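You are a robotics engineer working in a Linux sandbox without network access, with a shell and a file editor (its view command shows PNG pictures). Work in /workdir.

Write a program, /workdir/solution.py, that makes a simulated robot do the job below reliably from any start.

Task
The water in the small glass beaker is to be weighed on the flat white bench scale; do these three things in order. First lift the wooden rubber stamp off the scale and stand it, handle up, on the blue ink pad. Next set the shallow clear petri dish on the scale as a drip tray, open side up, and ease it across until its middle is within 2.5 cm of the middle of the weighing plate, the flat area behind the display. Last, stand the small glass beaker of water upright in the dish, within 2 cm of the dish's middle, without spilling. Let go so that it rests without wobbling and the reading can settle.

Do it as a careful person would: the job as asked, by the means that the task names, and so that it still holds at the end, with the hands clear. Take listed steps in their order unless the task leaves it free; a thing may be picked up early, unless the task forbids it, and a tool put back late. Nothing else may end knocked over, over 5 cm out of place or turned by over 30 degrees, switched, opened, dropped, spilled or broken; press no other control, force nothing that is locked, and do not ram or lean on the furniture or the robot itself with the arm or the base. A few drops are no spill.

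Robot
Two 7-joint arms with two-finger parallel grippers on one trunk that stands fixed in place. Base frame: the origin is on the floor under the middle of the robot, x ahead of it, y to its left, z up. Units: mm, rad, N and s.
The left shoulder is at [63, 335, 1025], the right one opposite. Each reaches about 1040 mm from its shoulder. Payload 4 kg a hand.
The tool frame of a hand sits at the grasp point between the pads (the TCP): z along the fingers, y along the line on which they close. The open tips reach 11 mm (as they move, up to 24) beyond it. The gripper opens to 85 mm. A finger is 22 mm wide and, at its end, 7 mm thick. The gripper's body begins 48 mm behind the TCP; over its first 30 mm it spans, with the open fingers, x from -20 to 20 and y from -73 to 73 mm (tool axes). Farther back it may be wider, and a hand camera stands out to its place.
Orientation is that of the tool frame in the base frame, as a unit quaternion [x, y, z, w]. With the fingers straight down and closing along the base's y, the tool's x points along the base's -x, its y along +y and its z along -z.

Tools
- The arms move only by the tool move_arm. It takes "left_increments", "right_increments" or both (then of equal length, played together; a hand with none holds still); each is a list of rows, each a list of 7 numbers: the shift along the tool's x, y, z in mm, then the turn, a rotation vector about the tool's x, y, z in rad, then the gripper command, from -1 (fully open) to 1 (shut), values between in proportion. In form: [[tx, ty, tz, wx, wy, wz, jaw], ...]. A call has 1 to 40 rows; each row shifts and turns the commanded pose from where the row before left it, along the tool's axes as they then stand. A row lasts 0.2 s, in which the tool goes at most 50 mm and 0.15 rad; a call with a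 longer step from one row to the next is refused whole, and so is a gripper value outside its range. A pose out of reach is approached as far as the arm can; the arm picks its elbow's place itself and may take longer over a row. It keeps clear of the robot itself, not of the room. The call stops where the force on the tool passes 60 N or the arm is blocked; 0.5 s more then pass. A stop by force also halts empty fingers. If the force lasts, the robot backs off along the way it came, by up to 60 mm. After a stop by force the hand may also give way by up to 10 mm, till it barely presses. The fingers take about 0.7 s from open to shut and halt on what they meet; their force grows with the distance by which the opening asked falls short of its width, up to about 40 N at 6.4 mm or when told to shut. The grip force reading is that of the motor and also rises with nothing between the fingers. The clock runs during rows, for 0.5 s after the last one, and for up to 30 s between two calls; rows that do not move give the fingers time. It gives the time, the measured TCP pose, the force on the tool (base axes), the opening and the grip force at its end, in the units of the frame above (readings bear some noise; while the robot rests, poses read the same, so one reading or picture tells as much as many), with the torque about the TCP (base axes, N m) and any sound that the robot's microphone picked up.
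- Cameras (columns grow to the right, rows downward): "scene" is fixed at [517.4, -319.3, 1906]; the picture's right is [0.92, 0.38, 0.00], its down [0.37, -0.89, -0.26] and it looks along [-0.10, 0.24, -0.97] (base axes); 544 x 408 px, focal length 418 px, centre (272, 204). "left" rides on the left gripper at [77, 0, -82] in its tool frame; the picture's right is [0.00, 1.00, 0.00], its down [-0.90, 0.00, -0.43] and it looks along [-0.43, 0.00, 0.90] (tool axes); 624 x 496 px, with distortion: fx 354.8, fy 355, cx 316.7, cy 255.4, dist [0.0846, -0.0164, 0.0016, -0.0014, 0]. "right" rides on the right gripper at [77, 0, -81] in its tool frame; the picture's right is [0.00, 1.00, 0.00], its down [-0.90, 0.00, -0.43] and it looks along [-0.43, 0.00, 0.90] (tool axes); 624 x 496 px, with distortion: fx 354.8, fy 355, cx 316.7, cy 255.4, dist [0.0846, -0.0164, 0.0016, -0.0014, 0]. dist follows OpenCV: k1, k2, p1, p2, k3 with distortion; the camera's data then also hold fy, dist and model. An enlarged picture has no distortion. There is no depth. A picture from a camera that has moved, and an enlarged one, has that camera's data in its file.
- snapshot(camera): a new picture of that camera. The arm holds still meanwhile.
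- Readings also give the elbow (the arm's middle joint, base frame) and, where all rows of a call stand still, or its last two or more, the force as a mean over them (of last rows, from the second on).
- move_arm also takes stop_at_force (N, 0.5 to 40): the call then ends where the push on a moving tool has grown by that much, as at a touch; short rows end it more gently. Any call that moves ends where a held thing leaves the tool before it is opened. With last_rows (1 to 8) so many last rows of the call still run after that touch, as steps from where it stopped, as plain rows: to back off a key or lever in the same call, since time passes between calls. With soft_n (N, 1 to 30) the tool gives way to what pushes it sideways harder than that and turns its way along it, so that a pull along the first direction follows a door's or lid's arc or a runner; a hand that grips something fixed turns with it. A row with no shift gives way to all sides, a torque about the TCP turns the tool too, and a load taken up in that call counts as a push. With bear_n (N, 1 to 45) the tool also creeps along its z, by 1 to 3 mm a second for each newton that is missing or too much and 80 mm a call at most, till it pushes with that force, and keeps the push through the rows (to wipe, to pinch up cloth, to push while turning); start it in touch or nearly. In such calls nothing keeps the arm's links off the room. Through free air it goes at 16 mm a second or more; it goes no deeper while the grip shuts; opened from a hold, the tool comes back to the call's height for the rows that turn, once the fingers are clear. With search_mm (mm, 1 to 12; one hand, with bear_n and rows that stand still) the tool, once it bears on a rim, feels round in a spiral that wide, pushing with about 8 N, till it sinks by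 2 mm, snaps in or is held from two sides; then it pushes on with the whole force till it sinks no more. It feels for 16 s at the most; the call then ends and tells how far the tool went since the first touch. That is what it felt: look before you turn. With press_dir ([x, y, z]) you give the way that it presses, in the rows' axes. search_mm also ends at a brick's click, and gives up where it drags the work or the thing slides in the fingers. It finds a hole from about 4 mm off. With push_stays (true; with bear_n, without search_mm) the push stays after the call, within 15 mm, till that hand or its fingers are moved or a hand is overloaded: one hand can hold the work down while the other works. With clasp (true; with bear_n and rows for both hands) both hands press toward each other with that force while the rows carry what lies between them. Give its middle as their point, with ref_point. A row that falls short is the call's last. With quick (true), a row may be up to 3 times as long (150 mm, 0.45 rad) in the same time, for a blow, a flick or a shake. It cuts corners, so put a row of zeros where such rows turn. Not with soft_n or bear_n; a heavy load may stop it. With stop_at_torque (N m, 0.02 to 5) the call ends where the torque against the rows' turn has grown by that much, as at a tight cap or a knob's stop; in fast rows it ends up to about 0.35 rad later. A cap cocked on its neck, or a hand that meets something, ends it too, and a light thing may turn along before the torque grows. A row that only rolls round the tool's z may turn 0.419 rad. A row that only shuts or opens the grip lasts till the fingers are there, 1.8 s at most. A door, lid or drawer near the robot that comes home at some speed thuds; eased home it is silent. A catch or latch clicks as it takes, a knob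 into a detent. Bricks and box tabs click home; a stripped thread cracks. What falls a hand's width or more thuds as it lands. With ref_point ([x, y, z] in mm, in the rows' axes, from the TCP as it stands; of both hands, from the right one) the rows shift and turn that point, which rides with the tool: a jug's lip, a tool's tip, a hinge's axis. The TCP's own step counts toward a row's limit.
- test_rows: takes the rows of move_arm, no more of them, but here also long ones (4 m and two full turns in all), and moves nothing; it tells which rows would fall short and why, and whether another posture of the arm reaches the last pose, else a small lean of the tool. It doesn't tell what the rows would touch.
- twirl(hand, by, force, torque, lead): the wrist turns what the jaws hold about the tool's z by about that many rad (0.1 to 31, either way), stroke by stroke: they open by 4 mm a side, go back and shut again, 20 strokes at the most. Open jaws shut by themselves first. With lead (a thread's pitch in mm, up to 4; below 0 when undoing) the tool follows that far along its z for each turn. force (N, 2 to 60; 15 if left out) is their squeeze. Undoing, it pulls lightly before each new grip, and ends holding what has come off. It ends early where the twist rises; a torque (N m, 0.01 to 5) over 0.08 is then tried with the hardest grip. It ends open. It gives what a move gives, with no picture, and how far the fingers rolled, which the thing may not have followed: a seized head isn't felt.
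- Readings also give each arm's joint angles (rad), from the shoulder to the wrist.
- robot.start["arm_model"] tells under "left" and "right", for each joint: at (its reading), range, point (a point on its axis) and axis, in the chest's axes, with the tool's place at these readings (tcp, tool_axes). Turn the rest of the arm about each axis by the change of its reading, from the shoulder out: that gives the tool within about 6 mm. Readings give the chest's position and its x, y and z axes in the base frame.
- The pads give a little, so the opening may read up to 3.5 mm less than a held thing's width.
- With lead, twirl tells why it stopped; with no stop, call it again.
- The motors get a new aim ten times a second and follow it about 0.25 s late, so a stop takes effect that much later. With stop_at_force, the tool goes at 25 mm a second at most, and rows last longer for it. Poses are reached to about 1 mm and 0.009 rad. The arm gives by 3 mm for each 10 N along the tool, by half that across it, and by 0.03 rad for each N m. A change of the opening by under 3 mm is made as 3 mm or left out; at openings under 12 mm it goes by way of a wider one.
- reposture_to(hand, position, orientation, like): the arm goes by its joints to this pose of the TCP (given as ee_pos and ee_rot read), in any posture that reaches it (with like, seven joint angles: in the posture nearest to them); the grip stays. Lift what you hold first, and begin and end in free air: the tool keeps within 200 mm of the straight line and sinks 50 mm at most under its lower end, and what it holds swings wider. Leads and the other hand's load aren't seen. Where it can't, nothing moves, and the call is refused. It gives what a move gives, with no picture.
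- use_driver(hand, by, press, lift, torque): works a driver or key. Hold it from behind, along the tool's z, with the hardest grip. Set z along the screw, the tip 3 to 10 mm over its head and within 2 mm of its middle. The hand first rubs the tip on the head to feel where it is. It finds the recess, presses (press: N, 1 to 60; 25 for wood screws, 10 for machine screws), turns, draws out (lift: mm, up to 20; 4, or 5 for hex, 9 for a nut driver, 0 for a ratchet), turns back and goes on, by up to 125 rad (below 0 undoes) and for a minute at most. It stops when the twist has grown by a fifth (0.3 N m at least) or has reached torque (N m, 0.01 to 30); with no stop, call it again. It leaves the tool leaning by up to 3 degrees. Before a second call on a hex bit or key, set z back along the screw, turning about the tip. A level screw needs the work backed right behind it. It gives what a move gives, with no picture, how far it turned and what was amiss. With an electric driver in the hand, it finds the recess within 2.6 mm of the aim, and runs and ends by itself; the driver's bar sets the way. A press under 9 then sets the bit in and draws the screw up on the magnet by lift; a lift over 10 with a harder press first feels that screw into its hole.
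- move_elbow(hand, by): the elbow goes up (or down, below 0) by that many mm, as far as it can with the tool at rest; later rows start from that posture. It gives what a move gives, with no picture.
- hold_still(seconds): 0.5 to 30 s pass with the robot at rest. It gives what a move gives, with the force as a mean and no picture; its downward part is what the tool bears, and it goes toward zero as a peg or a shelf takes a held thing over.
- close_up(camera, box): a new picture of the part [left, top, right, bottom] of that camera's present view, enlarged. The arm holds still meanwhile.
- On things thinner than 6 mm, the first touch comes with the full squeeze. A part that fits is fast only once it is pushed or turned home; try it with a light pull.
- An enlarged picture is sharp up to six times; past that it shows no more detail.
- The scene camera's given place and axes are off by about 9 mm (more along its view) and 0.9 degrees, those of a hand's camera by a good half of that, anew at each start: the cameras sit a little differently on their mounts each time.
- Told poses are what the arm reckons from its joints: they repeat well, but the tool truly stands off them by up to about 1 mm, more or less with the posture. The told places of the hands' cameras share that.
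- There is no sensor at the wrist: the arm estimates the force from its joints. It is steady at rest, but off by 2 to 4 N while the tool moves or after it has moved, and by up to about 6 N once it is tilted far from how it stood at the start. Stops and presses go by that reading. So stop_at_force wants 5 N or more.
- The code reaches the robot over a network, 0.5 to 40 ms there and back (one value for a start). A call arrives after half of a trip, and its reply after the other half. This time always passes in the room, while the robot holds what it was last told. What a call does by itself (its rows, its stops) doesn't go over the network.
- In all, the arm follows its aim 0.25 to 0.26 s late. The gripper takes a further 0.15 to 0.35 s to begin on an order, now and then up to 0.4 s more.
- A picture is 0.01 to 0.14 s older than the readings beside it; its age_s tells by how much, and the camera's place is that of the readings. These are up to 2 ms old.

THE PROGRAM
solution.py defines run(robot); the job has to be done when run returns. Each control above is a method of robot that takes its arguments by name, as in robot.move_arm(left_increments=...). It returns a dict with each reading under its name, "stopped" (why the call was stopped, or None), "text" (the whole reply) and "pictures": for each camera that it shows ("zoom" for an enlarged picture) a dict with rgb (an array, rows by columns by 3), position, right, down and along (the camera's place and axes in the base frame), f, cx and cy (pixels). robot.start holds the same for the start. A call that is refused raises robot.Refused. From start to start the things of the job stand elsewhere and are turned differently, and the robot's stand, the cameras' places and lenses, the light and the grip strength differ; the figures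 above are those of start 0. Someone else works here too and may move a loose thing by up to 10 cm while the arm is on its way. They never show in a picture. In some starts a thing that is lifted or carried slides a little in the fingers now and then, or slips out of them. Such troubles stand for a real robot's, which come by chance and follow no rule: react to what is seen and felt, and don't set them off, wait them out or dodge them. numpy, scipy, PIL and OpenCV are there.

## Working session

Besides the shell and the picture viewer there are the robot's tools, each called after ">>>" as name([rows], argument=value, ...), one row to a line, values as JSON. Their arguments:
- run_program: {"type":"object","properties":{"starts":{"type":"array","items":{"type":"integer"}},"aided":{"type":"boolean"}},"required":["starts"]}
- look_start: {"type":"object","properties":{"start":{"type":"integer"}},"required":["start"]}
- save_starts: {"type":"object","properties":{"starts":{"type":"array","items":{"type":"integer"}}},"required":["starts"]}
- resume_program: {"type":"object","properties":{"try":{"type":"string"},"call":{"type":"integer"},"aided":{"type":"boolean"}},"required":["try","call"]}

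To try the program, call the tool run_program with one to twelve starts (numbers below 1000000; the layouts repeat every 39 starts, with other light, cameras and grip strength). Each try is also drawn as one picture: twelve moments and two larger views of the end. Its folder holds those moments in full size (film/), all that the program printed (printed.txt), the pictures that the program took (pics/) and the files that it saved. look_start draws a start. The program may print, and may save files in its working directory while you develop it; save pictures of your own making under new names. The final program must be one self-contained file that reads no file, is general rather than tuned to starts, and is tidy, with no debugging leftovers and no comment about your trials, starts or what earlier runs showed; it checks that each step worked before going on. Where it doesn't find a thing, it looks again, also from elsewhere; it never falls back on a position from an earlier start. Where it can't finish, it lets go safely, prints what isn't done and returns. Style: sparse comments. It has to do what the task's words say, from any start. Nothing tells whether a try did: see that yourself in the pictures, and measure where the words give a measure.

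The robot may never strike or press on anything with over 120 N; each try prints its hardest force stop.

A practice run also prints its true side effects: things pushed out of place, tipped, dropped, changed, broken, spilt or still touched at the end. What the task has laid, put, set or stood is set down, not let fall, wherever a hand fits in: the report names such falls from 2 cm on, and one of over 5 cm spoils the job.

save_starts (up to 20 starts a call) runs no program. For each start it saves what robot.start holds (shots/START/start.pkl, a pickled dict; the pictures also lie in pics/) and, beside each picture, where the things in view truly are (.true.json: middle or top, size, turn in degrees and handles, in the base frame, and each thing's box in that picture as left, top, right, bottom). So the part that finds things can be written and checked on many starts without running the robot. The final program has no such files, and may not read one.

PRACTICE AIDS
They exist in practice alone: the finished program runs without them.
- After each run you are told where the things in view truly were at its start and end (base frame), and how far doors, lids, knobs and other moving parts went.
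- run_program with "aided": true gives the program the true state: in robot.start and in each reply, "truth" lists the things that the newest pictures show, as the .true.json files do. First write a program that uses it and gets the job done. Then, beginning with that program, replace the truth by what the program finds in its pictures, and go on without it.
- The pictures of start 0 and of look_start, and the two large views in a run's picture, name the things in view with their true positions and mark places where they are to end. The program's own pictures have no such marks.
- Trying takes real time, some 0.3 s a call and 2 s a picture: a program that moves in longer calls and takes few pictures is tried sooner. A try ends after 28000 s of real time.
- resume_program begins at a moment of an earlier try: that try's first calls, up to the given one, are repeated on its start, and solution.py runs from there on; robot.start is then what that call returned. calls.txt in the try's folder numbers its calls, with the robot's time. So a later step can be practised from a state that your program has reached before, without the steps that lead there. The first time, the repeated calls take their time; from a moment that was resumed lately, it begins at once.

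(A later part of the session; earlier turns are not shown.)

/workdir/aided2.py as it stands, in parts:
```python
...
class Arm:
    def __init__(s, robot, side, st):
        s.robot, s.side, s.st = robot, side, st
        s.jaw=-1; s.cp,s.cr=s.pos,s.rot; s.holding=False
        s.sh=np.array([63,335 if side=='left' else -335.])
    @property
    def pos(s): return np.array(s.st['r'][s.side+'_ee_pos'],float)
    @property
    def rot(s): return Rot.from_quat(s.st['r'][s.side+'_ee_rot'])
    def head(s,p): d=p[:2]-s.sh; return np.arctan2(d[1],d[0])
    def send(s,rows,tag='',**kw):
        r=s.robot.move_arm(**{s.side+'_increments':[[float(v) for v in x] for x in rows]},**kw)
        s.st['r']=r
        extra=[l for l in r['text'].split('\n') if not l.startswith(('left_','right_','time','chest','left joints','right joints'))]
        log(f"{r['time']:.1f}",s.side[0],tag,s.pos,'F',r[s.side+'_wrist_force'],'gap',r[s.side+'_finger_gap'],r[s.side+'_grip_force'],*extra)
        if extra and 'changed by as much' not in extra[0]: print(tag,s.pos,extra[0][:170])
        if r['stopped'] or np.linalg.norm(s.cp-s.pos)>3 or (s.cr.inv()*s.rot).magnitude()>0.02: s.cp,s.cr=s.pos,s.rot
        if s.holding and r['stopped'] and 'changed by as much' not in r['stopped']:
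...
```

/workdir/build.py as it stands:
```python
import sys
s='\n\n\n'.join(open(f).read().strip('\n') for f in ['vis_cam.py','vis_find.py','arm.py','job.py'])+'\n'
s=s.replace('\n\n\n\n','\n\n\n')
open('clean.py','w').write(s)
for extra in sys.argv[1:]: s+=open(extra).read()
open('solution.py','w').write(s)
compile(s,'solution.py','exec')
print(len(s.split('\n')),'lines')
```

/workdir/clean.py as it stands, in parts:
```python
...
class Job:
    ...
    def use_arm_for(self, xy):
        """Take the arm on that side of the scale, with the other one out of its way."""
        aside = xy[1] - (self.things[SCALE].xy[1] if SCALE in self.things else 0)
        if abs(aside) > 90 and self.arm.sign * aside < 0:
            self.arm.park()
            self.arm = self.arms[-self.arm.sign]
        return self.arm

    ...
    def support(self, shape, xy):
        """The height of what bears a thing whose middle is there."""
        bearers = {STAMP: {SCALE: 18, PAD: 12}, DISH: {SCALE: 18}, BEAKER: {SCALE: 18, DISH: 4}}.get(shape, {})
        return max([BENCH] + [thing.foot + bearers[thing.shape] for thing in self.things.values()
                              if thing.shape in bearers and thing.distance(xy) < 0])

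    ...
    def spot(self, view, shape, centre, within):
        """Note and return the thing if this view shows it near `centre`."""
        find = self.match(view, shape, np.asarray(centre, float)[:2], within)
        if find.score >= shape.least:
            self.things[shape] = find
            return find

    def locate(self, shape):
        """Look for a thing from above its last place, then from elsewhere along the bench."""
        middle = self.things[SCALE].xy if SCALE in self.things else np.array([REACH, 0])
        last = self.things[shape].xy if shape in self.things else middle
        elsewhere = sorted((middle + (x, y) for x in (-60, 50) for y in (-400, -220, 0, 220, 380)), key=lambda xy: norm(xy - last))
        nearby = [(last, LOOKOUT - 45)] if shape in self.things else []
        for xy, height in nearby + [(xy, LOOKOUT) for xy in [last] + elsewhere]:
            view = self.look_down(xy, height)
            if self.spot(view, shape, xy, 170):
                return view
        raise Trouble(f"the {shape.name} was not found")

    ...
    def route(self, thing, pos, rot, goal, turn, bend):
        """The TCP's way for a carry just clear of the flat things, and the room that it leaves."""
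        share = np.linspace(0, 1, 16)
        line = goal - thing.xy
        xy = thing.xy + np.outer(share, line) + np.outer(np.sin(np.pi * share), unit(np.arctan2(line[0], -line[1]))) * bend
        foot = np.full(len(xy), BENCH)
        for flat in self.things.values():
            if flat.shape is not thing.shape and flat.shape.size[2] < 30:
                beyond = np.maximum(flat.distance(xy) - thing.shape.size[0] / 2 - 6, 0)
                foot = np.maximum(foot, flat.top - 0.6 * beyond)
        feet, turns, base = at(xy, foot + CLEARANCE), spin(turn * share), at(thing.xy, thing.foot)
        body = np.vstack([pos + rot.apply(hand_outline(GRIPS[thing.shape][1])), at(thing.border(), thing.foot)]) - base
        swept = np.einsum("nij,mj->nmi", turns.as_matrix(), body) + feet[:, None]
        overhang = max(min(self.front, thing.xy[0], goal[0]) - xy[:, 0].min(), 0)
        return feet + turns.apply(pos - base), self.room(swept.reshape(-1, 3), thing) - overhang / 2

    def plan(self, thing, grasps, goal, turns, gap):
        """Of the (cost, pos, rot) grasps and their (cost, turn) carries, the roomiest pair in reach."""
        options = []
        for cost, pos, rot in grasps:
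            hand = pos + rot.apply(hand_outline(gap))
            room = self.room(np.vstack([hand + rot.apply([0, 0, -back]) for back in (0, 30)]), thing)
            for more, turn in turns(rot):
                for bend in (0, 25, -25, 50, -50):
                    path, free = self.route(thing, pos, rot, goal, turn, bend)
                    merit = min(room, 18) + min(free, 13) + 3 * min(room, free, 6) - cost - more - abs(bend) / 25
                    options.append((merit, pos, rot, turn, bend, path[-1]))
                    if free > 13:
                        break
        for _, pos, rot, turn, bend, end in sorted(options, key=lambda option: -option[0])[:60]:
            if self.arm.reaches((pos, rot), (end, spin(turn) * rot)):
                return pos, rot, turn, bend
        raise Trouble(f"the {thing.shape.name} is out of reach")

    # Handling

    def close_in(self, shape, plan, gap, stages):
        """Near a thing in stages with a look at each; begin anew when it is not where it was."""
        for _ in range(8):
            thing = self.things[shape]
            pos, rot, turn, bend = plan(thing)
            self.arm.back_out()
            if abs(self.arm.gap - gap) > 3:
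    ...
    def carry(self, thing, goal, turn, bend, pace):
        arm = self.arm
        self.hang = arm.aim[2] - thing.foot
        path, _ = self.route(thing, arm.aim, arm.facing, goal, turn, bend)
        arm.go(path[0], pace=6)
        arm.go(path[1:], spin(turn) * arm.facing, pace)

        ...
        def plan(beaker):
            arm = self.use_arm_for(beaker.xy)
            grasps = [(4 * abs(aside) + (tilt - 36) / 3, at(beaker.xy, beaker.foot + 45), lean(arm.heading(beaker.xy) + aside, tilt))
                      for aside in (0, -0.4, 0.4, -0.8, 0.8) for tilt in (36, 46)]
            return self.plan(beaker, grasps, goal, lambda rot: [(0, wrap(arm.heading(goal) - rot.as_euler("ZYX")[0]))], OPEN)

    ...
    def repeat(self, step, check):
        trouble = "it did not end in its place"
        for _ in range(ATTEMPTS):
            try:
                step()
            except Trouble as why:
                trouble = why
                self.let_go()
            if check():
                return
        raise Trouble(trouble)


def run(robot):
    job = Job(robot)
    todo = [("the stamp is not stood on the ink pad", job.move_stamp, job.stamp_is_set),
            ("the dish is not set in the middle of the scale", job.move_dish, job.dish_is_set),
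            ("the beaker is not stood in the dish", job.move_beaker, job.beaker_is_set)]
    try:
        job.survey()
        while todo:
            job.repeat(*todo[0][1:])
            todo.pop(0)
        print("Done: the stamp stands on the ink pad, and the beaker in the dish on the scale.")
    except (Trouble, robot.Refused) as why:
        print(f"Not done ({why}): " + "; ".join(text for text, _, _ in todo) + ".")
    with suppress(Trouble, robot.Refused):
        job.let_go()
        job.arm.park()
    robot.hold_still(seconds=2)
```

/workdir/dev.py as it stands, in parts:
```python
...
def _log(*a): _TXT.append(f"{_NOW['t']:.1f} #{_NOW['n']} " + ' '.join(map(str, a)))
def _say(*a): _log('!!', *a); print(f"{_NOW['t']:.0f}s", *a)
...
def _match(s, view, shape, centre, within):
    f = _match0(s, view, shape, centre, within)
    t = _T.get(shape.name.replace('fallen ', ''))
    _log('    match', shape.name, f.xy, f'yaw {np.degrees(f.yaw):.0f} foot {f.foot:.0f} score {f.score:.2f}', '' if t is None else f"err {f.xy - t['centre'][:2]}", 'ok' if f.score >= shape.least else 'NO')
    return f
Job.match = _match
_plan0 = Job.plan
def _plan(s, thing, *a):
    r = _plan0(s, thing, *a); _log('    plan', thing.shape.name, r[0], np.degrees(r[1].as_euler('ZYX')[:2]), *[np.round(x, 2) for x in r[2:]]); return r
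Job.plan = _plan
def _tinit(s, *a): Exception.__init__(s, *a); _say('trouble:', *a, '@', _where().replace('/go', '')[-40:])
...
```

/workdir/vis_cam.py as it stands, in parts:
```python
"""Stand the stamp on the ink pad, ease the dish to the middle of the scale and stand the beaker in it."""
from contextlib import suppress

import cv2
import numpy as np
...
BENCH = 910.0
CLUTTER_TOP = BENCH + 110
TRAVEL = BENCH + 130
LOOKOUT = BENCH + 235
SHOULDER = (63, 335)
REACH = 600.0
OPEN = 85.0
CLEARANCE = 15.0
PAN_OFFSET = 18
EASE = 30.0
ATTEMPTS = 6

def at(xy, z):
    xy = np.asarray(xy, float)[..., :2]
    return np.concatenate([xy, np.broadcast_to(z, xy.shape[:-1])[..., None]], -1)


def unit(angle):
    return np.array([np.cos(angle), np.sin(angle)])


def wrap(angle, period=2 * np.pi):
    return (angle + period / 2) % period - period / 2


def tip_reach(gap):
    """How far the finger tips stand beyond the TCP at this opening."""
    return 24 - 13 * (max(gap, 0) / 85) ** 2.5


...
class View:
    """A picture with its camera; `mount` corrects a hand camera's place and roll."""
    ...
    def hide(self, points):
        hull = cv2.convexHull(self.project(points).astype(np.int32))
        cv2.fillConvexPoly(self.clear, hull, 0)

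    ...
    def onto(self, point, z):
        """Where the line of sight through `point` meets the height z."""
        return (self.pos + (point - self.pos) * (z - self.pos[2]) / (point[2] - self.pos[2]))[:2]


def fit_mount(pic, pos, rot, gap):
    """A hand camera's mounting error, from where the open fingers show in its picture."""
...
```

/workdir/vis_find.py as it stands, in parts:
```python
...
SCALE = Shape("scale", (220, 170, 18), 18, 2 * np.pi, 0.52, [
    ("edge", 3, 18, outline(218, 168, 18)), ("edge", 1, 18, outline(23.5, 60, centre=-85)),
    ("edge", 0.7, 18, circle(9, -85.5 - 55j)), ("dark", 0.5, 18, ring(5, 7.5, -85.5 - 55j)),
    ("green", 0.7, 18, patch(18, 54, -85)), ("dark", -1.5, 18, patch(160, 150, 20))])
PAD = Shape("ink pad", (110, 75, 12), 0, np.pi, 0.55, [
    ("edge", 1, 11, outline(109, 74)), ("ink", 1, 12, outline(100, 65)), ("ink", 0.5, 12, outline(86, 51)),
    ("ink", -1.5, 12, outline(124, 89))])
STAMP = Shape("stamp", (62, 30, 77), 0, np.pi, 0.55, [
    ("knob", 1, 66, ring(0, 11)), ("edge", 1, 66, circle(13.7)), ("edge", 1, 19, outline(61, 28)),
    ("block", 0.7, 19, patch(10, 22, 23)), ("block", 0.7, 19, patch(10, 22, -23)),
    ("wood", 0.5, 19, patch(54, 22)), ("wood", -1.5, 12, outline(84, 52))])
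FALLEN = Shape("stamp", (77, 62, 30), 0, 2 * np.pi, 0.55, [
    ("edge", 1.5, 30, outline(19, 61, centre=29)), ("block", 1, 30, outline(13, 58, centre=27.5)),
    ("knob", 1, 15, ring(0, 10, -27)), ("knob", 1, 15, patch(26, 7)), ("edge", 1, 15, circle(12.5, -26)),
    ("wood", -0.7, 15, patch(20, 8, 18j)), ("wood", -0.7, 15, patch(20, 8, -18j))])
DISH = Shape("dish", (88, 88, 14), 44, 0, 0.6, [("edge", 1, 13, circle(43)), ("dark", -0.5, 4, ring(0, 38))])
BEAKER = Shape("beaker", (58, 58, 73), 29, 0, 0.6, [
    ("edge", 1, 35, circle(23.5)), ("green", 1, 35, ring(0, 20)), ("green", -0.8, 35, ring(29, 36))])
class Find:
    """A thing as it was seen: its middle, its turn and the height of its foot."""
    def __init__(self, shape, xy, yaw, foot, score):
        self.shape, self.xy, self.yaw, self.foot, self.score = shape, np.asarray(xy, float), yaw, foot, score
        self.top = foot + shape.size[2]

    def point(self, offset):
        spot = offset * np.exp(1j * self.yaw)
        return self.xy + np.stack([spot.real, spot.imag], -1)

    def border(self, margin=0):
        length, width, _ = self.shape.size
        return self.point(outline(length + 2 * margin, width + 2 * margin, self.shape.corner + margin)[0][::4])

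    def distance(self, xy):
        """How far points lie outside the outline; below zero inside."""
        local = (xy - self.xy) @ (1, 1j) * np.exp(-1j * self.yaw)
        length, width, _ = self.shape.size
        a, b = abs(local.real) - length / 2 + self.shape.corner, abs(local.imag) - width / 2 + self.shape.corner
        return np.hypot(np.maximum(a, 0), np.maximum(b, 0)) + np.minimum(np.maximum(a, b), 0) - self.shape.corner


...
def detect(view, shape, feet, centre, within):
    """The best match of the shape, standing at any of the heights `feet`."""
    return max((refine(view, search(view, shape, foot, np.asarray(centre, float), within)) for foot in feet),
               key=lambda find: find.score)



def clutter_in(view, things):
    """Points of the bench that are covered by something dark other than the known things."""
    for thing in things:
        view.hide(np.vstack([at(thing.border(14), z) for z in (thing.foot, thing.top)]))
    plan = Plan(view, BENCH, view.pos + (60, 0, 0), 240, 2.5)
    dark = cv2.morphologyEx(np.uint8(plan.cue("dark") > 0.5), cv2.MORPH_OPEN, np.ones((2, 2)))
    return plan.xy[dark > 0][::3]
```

View /workdir/v/a.png

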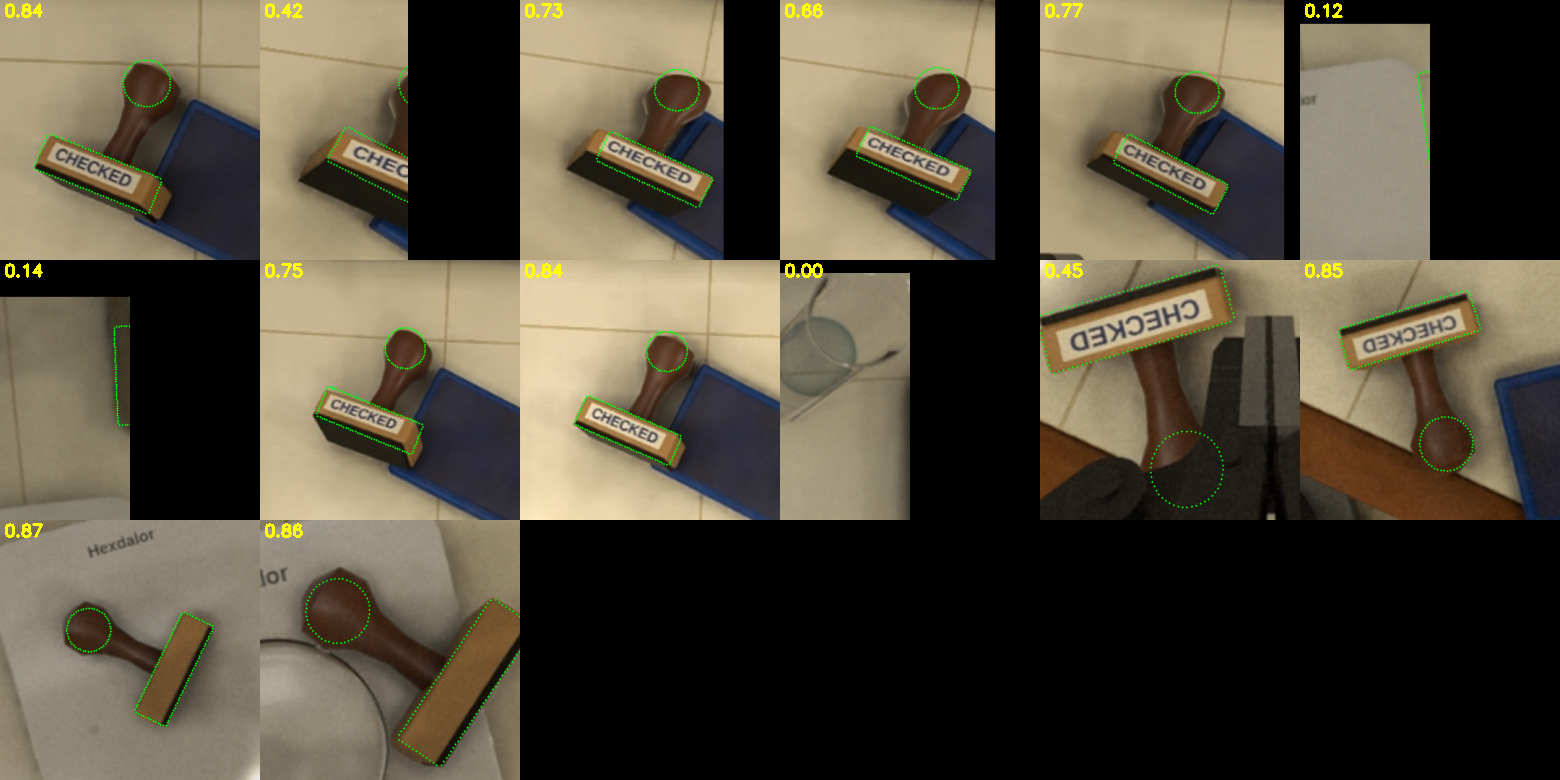

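```bash
cd /workdir && python - <<'E'
def edit(f,*pairs):
    s=open(f).read()
    for a,b in pairs:
        assert a in s,(f,a)
        s=s.replace(a,b)
    open(f,'w').write(s)
edit('vis_find.py',
 ('''        self.top = foot + shape.size[2]
''','''
    @property
    def top(self):
        return self.foot + self.shape.size[2]
'''),
 ('''    def distance(self, xy):''','''    def hull(self, margin=0):
        return np.vstack([at(self.border(margin), z) for z in (self.foot, self.top)])

    def distance(self, xy):'''),
 ("view.hide(np.vstack([at(thing.border(14), z) for z in (thing.foot, thing.top)]))","view.hide(thing.hull(14))"),
 ('(62, 30, 77), 0, np.pi, 0.55','(62, 30, 77), 0, np.pi, 0.6'),('2 * np.pi, 0.55, [\n    ("edge", 1.5','2 * np.pi, 0.62, [\n    ("edge", 1.5'))
edit('vis_cam.py',("from contextlib import suppress\n","from collections import namedtuple\nfrom contextlib import suppress\n"),("ATTEMPTS = 6","ATTEMPTS = 8"))
E
cat > arm.py <<'E'
class Trouble(Exception):
    """Something went wrong that another attempt may put right."""


def lean(heading, tilt):
    """Fingers down and tipped forward by `tilt` degrees, with the camera on the far side."""
    return Rot.from_euler("ZYX", [heading, -np.radians(tilt), np.pi])


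def turning(turn, shares):
    return Rot.from_rotvec(np.outer(shares, turn))


def both_ways(turn):
    """A rotation vector and the one that reaches the same end the other way round."""
    return turn, turn * (1 - 2 * np.pi / norm(turn))


def hand_outline(gap):
    """Points on the outside of the gripper and its camera, in the tool frame."""
    tip, inner = tip_reach(gap), gap / 2
    sections = [(11, inner + 8, tip), (11, inner + 17, tip - 15), (16, inner + 32, tip - 45), (21, 55 + gap / 4.5, -48)]
    points = [(a * x, b * y, z) for x, y, z in sections for a in (-1, 1) for b in (-1, -0.5, 0.5, 1)]
    return np.array(points + [(x, y, z) for x, z in ((55, -70), (100, -75), (-75, -110)) for y in (-25, 25)])


class Arm:
    """One arm: `pos` and `rot` are its measured pose, `aim` and `facing` the commanded one."""

    def __init__(self, robot, side):
        self.robot, self.side = robot, side
        self.sign = 1 if side == "left" else -1
        self.jaw, self.held, self.mount = -1.0, 0.0, None
        self.read(robot.start)
        self.aim, self.facing = self.pos, self.rot

    def read(self, reply):
        self.pos = np.array(reply[self.side + "_ee_pos"], float)
        self.rot = Rot.from_quat(reply[self.side + "_ee_rot"])
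        self.gap = reply[self.side + "_finger_gap"]
        self.roll = reply[self.side + "_joint angles"][6] * self.sign

    def from_shoulder(self, xy):
        return xy - np.multiply(SHOULDER, (1, self.sign))

    def heading(self, xy):
        """The direction away from the shoulder, in which the arm reaches farthest."""
        return np.arctan2(*self.from_shoulder(xy)[::-1])

    def turn_to(self, rot):
        """The rotation vector to this orientation; a long turn goes the way that unwinds the wrist."""
        turn = (rot * self.facing.inv()).as_rotvec()
        if norm(turn) < 2:
            return turn
        return min(both_ways(turn), key=lambda way: abs(self.roll + way @ self.facing.apply([0, 0, 1])))

    def rows(self, points, frames):
        """The rows that lead from the first of these poses through the others."""
        back = frames[:-1].inv()
        shifts, turns = back.apply(np.diff(points, axis=0)), (back * frames[1:]).as_rotvec()
        return {self.side + "_increments": np.c_[shifts, turns, np.full(len(back), self.jaw)].tolist()}

    def reaches(self, points, frames):
        lead = turning(self.turn_to(frames[0]), (0, 0.5)) * self.facing
        rows = self.rows(np.vstack([self.aim, (self.aim + points[0]) / 2, points]), Rot.concatenate([lead, frames]))
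        return "every row is in reach" in self.robot.test_rows(**rows)["text"]

    def send(self, points, frames, **guard):
        """Play the poses in one call; tell whether a touch ended it."""
        reply = self.robot.move_arm(**self.rows(points, frames), **guard)
        self.read(reply)
        stopped = reply["stopped"] or ""
        off = norm(points[-1] - self.pos) + 150 * (frames[-1].inv() * self.rot).magnitude()
        self.aim, self.facing = (self.pos, self.rot) if stopped or off > 7 else (points[-1], frames[-1])
        if self.held and ("left the tool" in stopped or self.gap < self.held / 2):
            self.held = 0.0
            raise Trouble("the thing slipped out of the fingers")
        touched = bool(guard) and "changed by as much" in stopped
        if not touched and (stopped or off > 12):
            raise Trouble(f"the {self.side} hand did not get there: {stopped or 'out of reach'}")
        return touched

    def follow(self, path, turn, pace, feel=False):
        """Follow a path at up to `pace` mm a row; with `feel`, stop at a touch and tell of it."""
        path = np.vstack([self.aim, path])
        length = norm(np.diff(path, axis=0), axis=1).max() * (len(path) - 1)
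        count = int(max(length / pace, norm(turn) / 0.14) * (1 if feel else 1.5)) + 1
        shares = np.linspace(0, 1, count + 1)
        if not feel:
            shares = shares ** 2 * (3 - 2 * shares)
        points = np.column_stack([np.interp(shares, np.linspace(0, 1, len(path)), axis) for axis in path.T])
        frames = turning(turn, shares) * self.facing
        guard = {"stop_at_force": 6} if feel else {}
        return any(self.send(points[i:i + 41], frames[i:i + 41], **guard) for i in range(0, count, 40))

    def go(self, pos, rot=None, pace=40, feel=False):
        return self.follow(pos, np.zeros(3) if rot is None else self.turn_to(rot), pace, feel)

    def lower(self, expected, lowest):
        """Go down till something bears; a touch above the expected height has to be felt twice."""
        last = np.inf
        for _ in range(5):
            if not self.go(at(self.aim, lowest), pace=1.5, feel=True):
                break
            if self.pos[2] < expected + 3 or last - self.pos[2] < 1.5:
                return
            last = self.pos[2]
            self.go(self.aim + (0, 0, 2))
        raise Trouble("nothing was felt below the hand")

    def grip(self, gap):
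        self.jaw, self.held = 1 - 2 * min(gap, OPEN) / OPEN, 0.0
        self.send(np.array([self.aim] * 3), Rot.concatenate([self.facing] * 3))

    def take(self, width):
        self.grip(0)
        if not max(width - 6, 2) < self.gap < width + 5:
            raise Trouble(f"the fingers shut to {self.gap:.0f} mm")
        self.held = self.gap

    def back_out(self):
        """Draw the fingers back the way they point, up to a height that clears the loose things."""
        if self.aim[2] < TRAVEL - 1:
            axis = self.facing.apply([0, 0, 1])
            self.go(self.aim + axis * (TRAVEL - self.aim[2]) / axis[2], pace=20)

    def park(self):
        self.back_out()
        self.go((400, 340 * self.sign, LOOKOUT), lean(0, 20))

    def picture(self):
        return self.robot.snapshot(camera=self.side)["pictures"][self.side]

    def look(self):
        return View(self.picture(), self.mount, (self.pos, self.rot, self.gap))

    def prepare(self):
        """Roll the camera to the far side and gauge its mounting by the fingers against the bench."""
        self.go((400, 340 * self.sign, LOOKOUT))
        self.park()
        brightest = 0
        for y in (310, 170):
            self.go((REACH, y * self.sign, LOOKOUT), lean(0, 45))
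            pic = self.picture()
            brightest = np.maximum(brightest, pic["rgb"])
        self.mount = fit_mount({**pic, "rgb": brightest}, self.pos, self.rot, self.gap)
        self.park()
E
cat > job.py <<'E'
# How a thing is handled: its width in the grip, the opening on the way in, how far
# short of it the last look is taken, and the pace of the carry in mm a row.
Handling = namedtuple("Handling", "width opening short pace")
HANDLING = {STAMP: Handling(29, OPEN, 45, 22), FALLEN: Handling(62, 78, 45, 18),
            DISH: Handling(5, 28, 21, 20), BEAKER: Handling(54, OPEN, 60, 15)}
# The heights at which flat things bear each thing.
BEARERS = {STAMP: {SCALE: 18, PAD: 12}, DISH: {SCALE: 18}, BEAKER: {SCALE: 18, DISH: 4}}
# A grasp pose and a carry to `goal` with a turn (rotation vector) and a sideways bend.
Move = namedtuple("Move", "cost pos rot goal turn bend", defaults=[0])


def spin(angle):
    return np.array([0, 0, angle])


class Job:
    def __init__(self, robot):
        self.arms = {1: Arm(robot, "left"), -1: Arm(robot, "right")}
        self.arm = self.arms[1]
        self.things = {}
        self.clutter = self.front = self.beaker_home = self.hang = None

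    # Looking

    def use_arm_for(self, xy):
        """Take the arm on that side of the scale, with the other one out of its way."""
        aside = xy[1] - (self.things[SCALE].xy[1] if SCALE in self.things else 0)
        if abs(aside) > 90 and self.arm.sign * aside < 0:
            self.arm.park()
            self.arm = self.arms[-self.arm.sign]
        return self.arm

    def look_down(self, xy, height=LOOKOUT):
        arm = self.use_arm_for(xy)
        arm.back_out()
        if arm.gap < OPEN - 3:
            arm.grip(OPEN)
        farthest = self.things[SCALE].xy[0] - 20 if SCALE in self.things else np.inf
        with suppress(Trouble):
            arm.go((min(xy[0] - 60, farthest), xy[1], height), lean(arm.heading(xy) / 3, 28))
        return arm.look()

    def support(self, kind, xy):
        """The height of what bears a thing whose middle is there."""
        return max([BENCH] + [self.things[flat].foot + height for flat, height in BEARERS.get(kind, {}).items()
                              if flat in self.things and self.things[flat].distance(xy) < 0])

    def match(self, view, kind, centre, within):
        """The best match for a thing near `centre`, standing on whatever is there."""
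        spots = [centre] + [thing.xy for thing in self.things.values() if thing.distance(centre) < within]
        feet = {BENCH} | {self.support(kind, xy) for xy in spots}
        shapes = (STAMP, FALLEN) if kind is STAMP else (kind,)
        find = max((detect(view, shape, feet, centre, within) for shape in shapes), key=Find.certainty)
        foot = self.support(kind, find.xy)
        if foot != find.foot:
            mark = find.foot + find.shape.parts[0][2]
            find = detect(view, find.shape, [foot], view.onto(at(find.xy, mark), mark + foot - find.foot), 10)
        return find

    def spot(self, view, kind, centre, within=120):
        """Note and return the thing if this view shows it near `centre`."""
        find = self.match(view, kind, centre, within)
        if find.certainty() > 0:
            self.things[kind] = find
            return find
        return None

    def locate(self, kind):
        """Look for a thing from above its last place, then from elsewhere along the bench."""
        middle = self.things[SCALE].xy if SCALE in self.things else np.array([REACH, 0])
        last = self.things[kind].xy if kind in self.things else middle
        elsewhere = [middle + (x, y) for x in (-60, 50) for y in (-400, -220, 0, 220, 380)]
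        lookouts = [(last, LOOKOUT - 45)] if kind in self.things else []
        lookouts += [(xy, LOOKOUT) for xy in [last] + sorted(elsewhere, key=lambda xy: norm(xy - last))]
        for xy, height in lookouts:
            view = self.look_down(xy, height)
            if self.spot(view, kind, xy, 170):
                return view
        raise Trouble(f"the {kind.name} was not found")

    def survey(self):
        self.arms[-1].prepare()
        self.arms[1].prepare()
        views = [self.locate(SCALE)]
        scale = self.things[SCALE]
        views += [self.look_down(scale.xy + (0, y)) for y in (240, -280)]
        for kind in PAD, STAMP, DISH, BEAKER:
            best = max((self.match(view, kind, view.pos[:2] + (40, 0), 190) for view in views), key=Find.certainty)
            if best.certainty() > 0:
                self.things[kind] = best
            else:
                self.locate(kind)
        self.front = scale.border()[:, 0].min() + 35
        points = np.vstack([clutter_in(view, self.things.values()) for view in views])
        self.clutter = KDTree(np.vstack([(0, 0), points[points[:, 0] > self.front]]))

    # Planning

    def others(self, thing):
        return [other for other in self.things.values() if other.shape.name != thing.shape.name]

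    def room(self, points, thing, above):
        """The least distance from these points to the clutter and to other things that rise over `above`."""
        xy, z = points[..., :2], points[..., 2]
        gaps = [np.hypot(self.clutter.query(xy)[0], np.maximum(z - CLUTTER_TOP, 0))]
        gaps += [np.hypot(np.maximum(other.distance(xy), 0), np.maximum(z - other.top, 0))
                 for other in self.others(thing) if other.top > above]
        return np.min(gaps)

    def route(self, thing, move):
        """The TCP's way for a carry just clear of the flat things, and the room that it leaves."""
        shares = np.linspace(0, 1, 16)
        line = move.goal - thing.xy
        across = unit(np.arctan2(line[1], line[0]) + np.pi / 2)
        xy = thing.xy + np.outer(shares, line) + np.outer(np.sin(np.pi * shares), across) * move.bend
        floor = np.full(len(xy), BENCH)
        for flat in self.others(thing):
            if flat.shape.size[2] < 20:
                beyond = np.maximum(flat.distance(xy) - thing.shape.size[0] / 2 - 6, 0)
                floor = np.maximum(floor, flat.top - 0.6 * beyond)
        hand = move.pos + move.rot.apply(hand_outline(HANDLING[thing.shape].width))
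        body = np.vstack([move.pos, hand, thing.hull()]) - at(thing.xy, thing.foot)
        swept = np.einsum("nij,mj->nmi", turning(move.turn, shares).as_matrix(), body)
        swept += at(xy, floor + CLEARANCE - swept[..., 2].min(1))[:, None]
        overhang = max(min(self.front, thing.xy[0], move.goal[0]) - xy[:, 0].min(), 0)
        return swept[:, 0], self.room(swept, thing, BENCH + 20) - overhang / 2

    def choose(self, thing, moves):
        """Of these moves, the roomiest and least costly one that the arm can reach."""
        rated = []
        for move in moves:
            hand = move.pos + move.rot.apply(hand_outline(HANDLING[thing.shape].opening))
            room = self.room(np.vstack([hand, hand + move.rot.apply([0, 0, -30])]), thing, thing.foot + 1)
            for bend in (0, 25, -25, 50, -50):
                path, free = self.route(thing, move._replace(bend=bend))
                merit = min(room, 18) + min(free, 13) + 3 * min(room, free, 6) - move.cost - abs(bend) / 25
                rated.append((merit, move._replace(bend=bend), path))
                if free > 13:
                    break
        for _, move, path in sorted(rated, key=lambda entry: -entry[0])[:60]:
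            frames = turning(move.turn, [0, 0, *np.linspace(0, 1, 6)]) * move.rot
            if self.arm.reaches(np.vstack([self.hover(move), move.pos, path[::3]]), frames):
                return move
        raise Trouble(f"the {thing.shape.name} is out of reach")

    @staticmethod
    def hover(move):
        axis = move.rot.apply([0, 0, 1])
        return move.pos + axis * (TRAVEL + 10 - move.pos[2]) / axis[2]

    # Handling

    def close_in(self, kind, plan):
        """Near a thing in two stages with a look at each; begin anew when it is not where it was."""
        for _ in range(ATTEMPTS):
            thing = self.things[kind]
            handling, move, arm = HANDLING[thing.shape], plan(thing), self.arm
            short = move.rot.apply([0, 0, -handling.short])
            if abs(arm.gap - handling.opening) > 3:
                arm.grip(handling.opening)
            for near in False, True:
                arm.go(move.pos + short if near else self.hover(move), move.rot, 20 if near else 40)
                seen = self.spot(arm.look(), kind, thing.xy)
                if seen is None or seen.shape is not thing.shape or norm(seen.xy - thing.xy) > 7:
                    break
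                move = move._replace(pos=move.pos + at(seen.xy - thing.xy, seen.foot - thing.foot))
                thing = seen
            else:
                arm.go(move.pos + short)
                return thing, move
            arm.back_out()
            if seen is None:
                self.locate(kind)
        raise Trouble(f"the {kind.name} does not stay in its place")

    def grasp(self, thing, move):
        arm = self.arm
        if arm.go(move.pos, pace=5, feel=True):
            if norm(arm.pos - move.pos) > 20:
                raise Trouble(f"the fingers met something above the {thing.shape.name}")
            arm.go(arm.aim + (0, 0, 7))
        arm.take(HANDLING[thing.shape].width)

    def carry(self, thing, move):
        arm = self.arm
        self.hang = arm.aim[2] - thing.foot
        path, _ = self.route(thing, move._replace(pos=arm.aim, rot=arm.facing))
        try:
            arm.go(path[0], pace=6)
            arm.follow(path[1:], move.turn, HANDLING[thing.shape].pace)
        finally:
            thing.xy = move.goal + (arm.pos - path[-1])[:2]

    def set_down(self, foot):
        self.arm.lower(foot + self.hang, BENCH + self.hang - 15)
        self.arm.held = 0.0

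    def let_go(self):
        """Set down whatever is held, loosen the fingers and draw them back."""
        arm = self.arm
        if arm.held:
            with suppress(Trouble):
                self.set_down(BENCH)
        if arm.jaw == 1 and arm.gap > 1.5:
            arm.grip(arm.gap + 30)
        arm.back_out()

    def repeat(self, step, check):
        """Try a step till a fresh look shows that it has worked."""
        trouble = "it did not end in its place"
        for _ in range(ATTEMPTS):
            try:
                step()
            except Trouble as why:
                trouble = why
                self.let_go()
            if check():
                return
        raise Trouble(trouble)

    # The stamp

    def plan_stamp(self, stamp):
        arm = self.use_arm_for(self.things[PAD].xy)
        if stamp.shape is STAMP:
            return self.choose(stamp, self.ways_to_lift(stamp))
        if abs(wrap(stamp.yaw - arm.heading(stamp.xy))) < 0.6 and self.room(at(stamp.border(), BENCH), stamp, BENCH) > 12:
            with suppress(Trouble):
                return self.choose(stamp, self.ways_to_raise(stamp))
        return self.choose(stamp, self.ways_to_lay(stamp))

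    def ways_to_lift(self, stamp):
        """By the knob, turned to lie square on the pad as far as that is easy."""
        pad = self.things[PAD]
        for aside, tilt, share in product((0, -0.4, 0.4, -0.8), (28, 40), (1, 0.6, 0.3, 0)):
            heading = self.arm.heading(stamp.xy) + aside
            ahead = self.arm.heading(pad.xy) - heading
            square = wrap(pad.yaw - stamp.yaw - ahead, np.pi)
            cost = 4 * abs(aside) + (tilt - 28) / 3 + (9 - 5 * share) * abs(square)
            if abs(share * square) < 1:
                yield Move(cost, at(stamp.xy, stamp.foot + 63), lean(heading, tilt), pad.xy, spin(ahead + share * square))

    def ways_to_lay(self, stamp):
        """A fallen stamp by the ends of its block, to a free spot with the handle toward the arm."""
        arm, scale = self.arm, self.things[SCALE]
        spots = [np.array([self.front + x, scale.xy[1] + arm.sign * y]) for x in range(45, 150, 20) for y in range(150, 460, 20)]
        goal = max(spots, key=lambda xy: 20 * min(self.room(at(xy, BENCH), stamp, BENCH), 68)
                   - norm(xy - stamp.xy) - norm(arm.from_shoulder(xy)))
        for back, tilt, aside in product((0, np.pi), (0, 12, -12, 25, -25), (0, 0.4, -0.4)):
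            rot = lean(stamp.yaw + back, tilt)
            pos = at(stamp.point(29), stamp.foot + 20) - rot.apply([0, 0, 11])
            for turn in both_ways(spin(wrap(arm.heading(goal) + aside - stamp.yaw) or 1e-3)):
                if norm(turn) < 4:
                    yield Move(abs(tilt) / 6 + 4 * abs(aside) + norm(turn), pos, rot, goal, turn)

    def ways_to_raise(self, stamp):
        """A fallen stamp slantwise by the ends of its block; half a roll of the hand stands it up."""
        pad = self.things[PAD]
        rot, pos = lean(stamp.yaw, 48), at(stamp.point(13.5), stamp.foot + 23)
        for aside in (0, 0.3, -0.3, 0.6, -0.6):
            heading = self.arm.heading(pad.xy) + aside
            askew = abs(wrap(heading + np.pi / 2 - pad.yaw, np.pi))
            for turn in both_ways((lean(heading + np.pi, -42) * rot.inv()).as_rotvec()):
                yield Move(4 * abs(aside) + 6 * askew + norm(turn), pos, rot, pad.xy, turn)

    def move_stamp(self):
        stamp, move = self.close_in(STAMP, self.plan_stamp)
        self.grasp(stamp, move)
        self.carry(stamp, move)
        for _ in range(3 if stamp.shape is STAMP else 0):
            pad = self.spot(self.arm.look(), PAD, stamp.xy)
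            if pad is None or norm(pad.xy - stamp.xy) < 6:
                break
            self.arm.go(self.arm.aim + at(pad.xy - stamp.xy, 0), pace=15)
            stamp.xy = pad.xy
        self.set_down(self.support(STAMP, stamp.xy))
        self.let_go()

    def stamp_is_set(self):
        view = self.locate(STAMP)
        stamp = self.things[STAMP]
        if stamp.shape is STAMP and not self.spot(view, PAD, self.things[PAD].xy):
            self.locate(PAD)
        return stamp.shape is STAMP and self.things[PAD].distance(stamp.border()).max() < -1

    # The dish

    def pan(self):
        return self.things[SCALE].point(PAN_OFFSET)

    def plan_dish(self, dish):
        """One finger inside the wall and one outside; it is set down beside the middle of the plate."""
        arm = self.use_arm_for(dish.xy)
        final = arm.heading(self.pan())
        goal = self.pan() + EASE * arm.sign * unit(final + np.pi / 2)
        moves = []
        for aside, side, tilt in product(np.linspace(-1.2, 1.2, 9), (1, -1), (11, 18)):
            heading = arm.heading(dish.xy) + aside
            wall = dish.xy + side * 42 * unit(heading + np.pi / 2) - 18 * np.sin(np.radians(tilt)) * unit(heading)
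            cost = 4 * abs(aside) + (side != arm.sign) + tilt - 11
            moves.append(Move(cost, at(wall, dish.foot + 29.3), lean(heading, tilt), goal, spin(final - heading)))
        return self.choose(dish, moves)

    def move_dish(self):
        dish, move = self.close_in(DISH, self.plan_dish)
        arm = self.arm
        arm.go(at(move.pos, arm.aim[2] - 3))
        arm.lower(move.pos[2], BENCH + 20)
        arm.go(arm.aim + (0, 0, 1.2))
        arm.take(HANDLING[DISH].width)
        self.carry(dish, move)
        self.set_down(self.things[SCALE].top)
        arm.go(arm.aim + (0, 0, 1))
        arm.grip(14)
        across = at(self.pan() - move.goal, 0) / EASE
        arm.go(arm.aim + (EASE + 4.5) * across, pace=4)
        arm.go(arm.aim - 4.5 * across)
        arm.back_out()

    def dish_is_set(self):
        if not self.spot(self.locate(SCALE), DISH, self.pan()):
            self.locate(DISH)
        return norm(self.things[DISH].xy - self.pan()) < 14

    # The beaker

    def plan_beaker(self, beaker, goal):
        arm = self.use_arm_for(beaker.xy)
        moves = []
        for aside, tilt in product((0, -0.4, 0.4, -0.8, 0.8), (36, 46)):
            heading = arm.heading(beaker.xy) + aside
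            moves.append(Move(4 * abs(aside) + (tilt - 36) / 3, at(beaker.xy, beaker.foot + 45),
                              lean(heading, tilt), goal, spin(arm.heading(goal) - heading)))
        return self.choose(beaker, moves)

    def stand_beaker(self, goal):
        beaker, move = self.close_in(BEAKER, lambda thing: self.plan_beaker(thing, goal))
        if beaker.foot == BENCH:
            self.beaker_home = beaker.xy
        self.grasp(beaker, move)
        self.carry(beaker, move)
        self.set_down(self.support(BEAKER, goal))
        self.let_go()

    def move_beaker(self):
        if norm(self.things[DISH].xy - self.pan()) > 19:
            if self.things[BEAKER].foot > BENCH:
                self.stand_beaker(self.beaker_home)
                self.locate(BEAKER)
            self.repeat(self.move_dish, self.dish_is_set)
        self.stand_beaker(self.things[DISH].xy)

    def beaker_is_set(self):
        view = self.locate(SCALE)
        for kind in DISH, BEAKER:
            if not self.spot(view, kind, self.pan()):
                self.locate(kind)
        dish, beaker = self.things[DISH], self.things[BEAKER]
        return norm(dish.xy - self.pan()) <= 19 and norm(beaker.xy - dish.xy) < 13


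def run(robot):
    job = Job(robot)
    todo = [("the stamp is not stood on the ink pad", job.move_stamp, job.stamp_is_set),
            ("the dish is not set in the middle of the scale", job.move_dish, job.dish_is_set),
            ("the beaker is not stood in the dish", job.move_beaker, job.beaker_is_set)]
    try:
        job.survey()
        while todo:
            job.repeat(*todo[0][1:])
            todo.pop(0)
        print("Done: the stamp stands on the ink pad, and the beaker in the dish on the scale.")
    except (Trouble, robot.Refused) as why:
        print(f"Not done ({why}): " + "; ".join(text for text, _, _ in todo) + ".")
    with suppress(Trouble, robot.Refused):
        job.let_go()
        job.arm.park()
    robot.hold_still(seconds=2)
E
python - <<'E'
def edit(f,*pairs):
    s=open(f).read()
    for a,b in pairs:
        assert a in s,(f,a)
        s=s.replace(a,b)
    open(f,'w').write(s)
import os;os.chdir('/workdir')
edit('vis_cam.py',("from contextlib import suppress\n","from contextlib import suppress\nfrom itertools import product\n"))
edit('vis_find.py',('''    def point(self, offset):''','''    def certainty(self):
        return self.score - self.shape.least

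    def point(self, offset):'''))
edit('job.py',('''        self.hang = arm.aim[2] - thing.foot
        path, _ = self.route(thing, move._replace(pos=arm.aim, rot=arm.facing))
''','''        path, _ = self.route(thing, move._replace(pos=arm.aim, rot=arm.facing))
        self.hang = -Rot.from_rotvec(move.turn).apply(thing.hull() - arm.aim)[:, 2].min()
'''))
edit('dev.py',("_log('    match', shape.name, f.xy","_log('    match', ('fallen' if f.shape is FALLEN else shape.name), f.xy"),("'ok' if f.score >= shape.least else 'NO'","'ok' if f.certainty()>0 else 'NO'"),
 ("_plan0 = Job.plan","_plan0 = Job.choose"),("Job.plan = _plan","Job.choose = _plan"),
 ("r[0], np.degrees(r[1].as_euler('ZYX')[:2]), *[np.round(x, 2) for x in r[2:]])","r.pos, np.degrees(r.rot.as_euler('ZYX')[:2]), 'goal', r.goal, 'turn', np.degrees(r.turn), r.bend)"))
E
cat > inj_tip.py <<'E'


# ---- practice only: lay the stamp down on purpose, in a direction and at a place that depend on the start ----
_move_stamp0 = Job.move_stamp
def _move_stamp(s):
    if getattr(s, '_tipped', False): return _move_stamp0(s)
    s._tipped = True
    rng = np.random.default_rng(int(abs(s.things[PAD].xy[1]) * 1000) % 9973)
    stamp, move = s.close_in(STAMP, s.plan_stamp); s.grasp(stamp, move)
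    a = rng.uniform(-np.pi, np.pi); frac = rng.uniform(0.25, 1.0)
    goal = stamp.xy + frac * (move.goal - stamp.xy); goal[0] = max(goal[0], s.front + (70 if np.cos(a) < -0.3 else 20))
    axis = wrap(a + np.pi / 2 - stamp.yaw, np.pi)
    h = move.rot.as_euler('ZYX')[0]; k = np.clip(wrap(h + axis), -0.8, 1.2) - h
    a += k - axis
    move = move._replace(goal=goal, turn=spin(k), bend=0)
    s.carry(stamp, move); s.set_down(s.support(STAMP, goal))
    arm = s.arm; p = arm.aim
    arm.go(p + (0, 0, 6)); arm.follow(p + at(35 * unit(a), 0), at(unit(a + np.pi / 2), 0) * 0.0, 10) if False else None
    s.let_go(); arm.grip(0)
    z = s.support(STAMP, goal) + 62 + 21
    q = goal - 45 * unit(a) - 8 * unit(arm.heading(goal))
    arm.go(at(q, TRAVEL + 10), lean(arm.heading(goal), 20)); arm.go(at(q, z), pace=15); arm.go(at(q + 75 * unit(a), z - 4), pace=10)
    arm.go(at(arm.aim, TRAVEL + 5)); _say('tipped toward', round(np.degrees(wrap(a))), 'at', goal)
Job.move_stamp = _move_stamp
Job.stamp_is_set0 = Job.stamp_is_set
def _done(s): raise Trouble('practice ends here')
Job.move_dish = lambda s: None
Job.dish_is_set = _done
E
python build.py dev.py inj_tip.py
```

```text
966 lines
```

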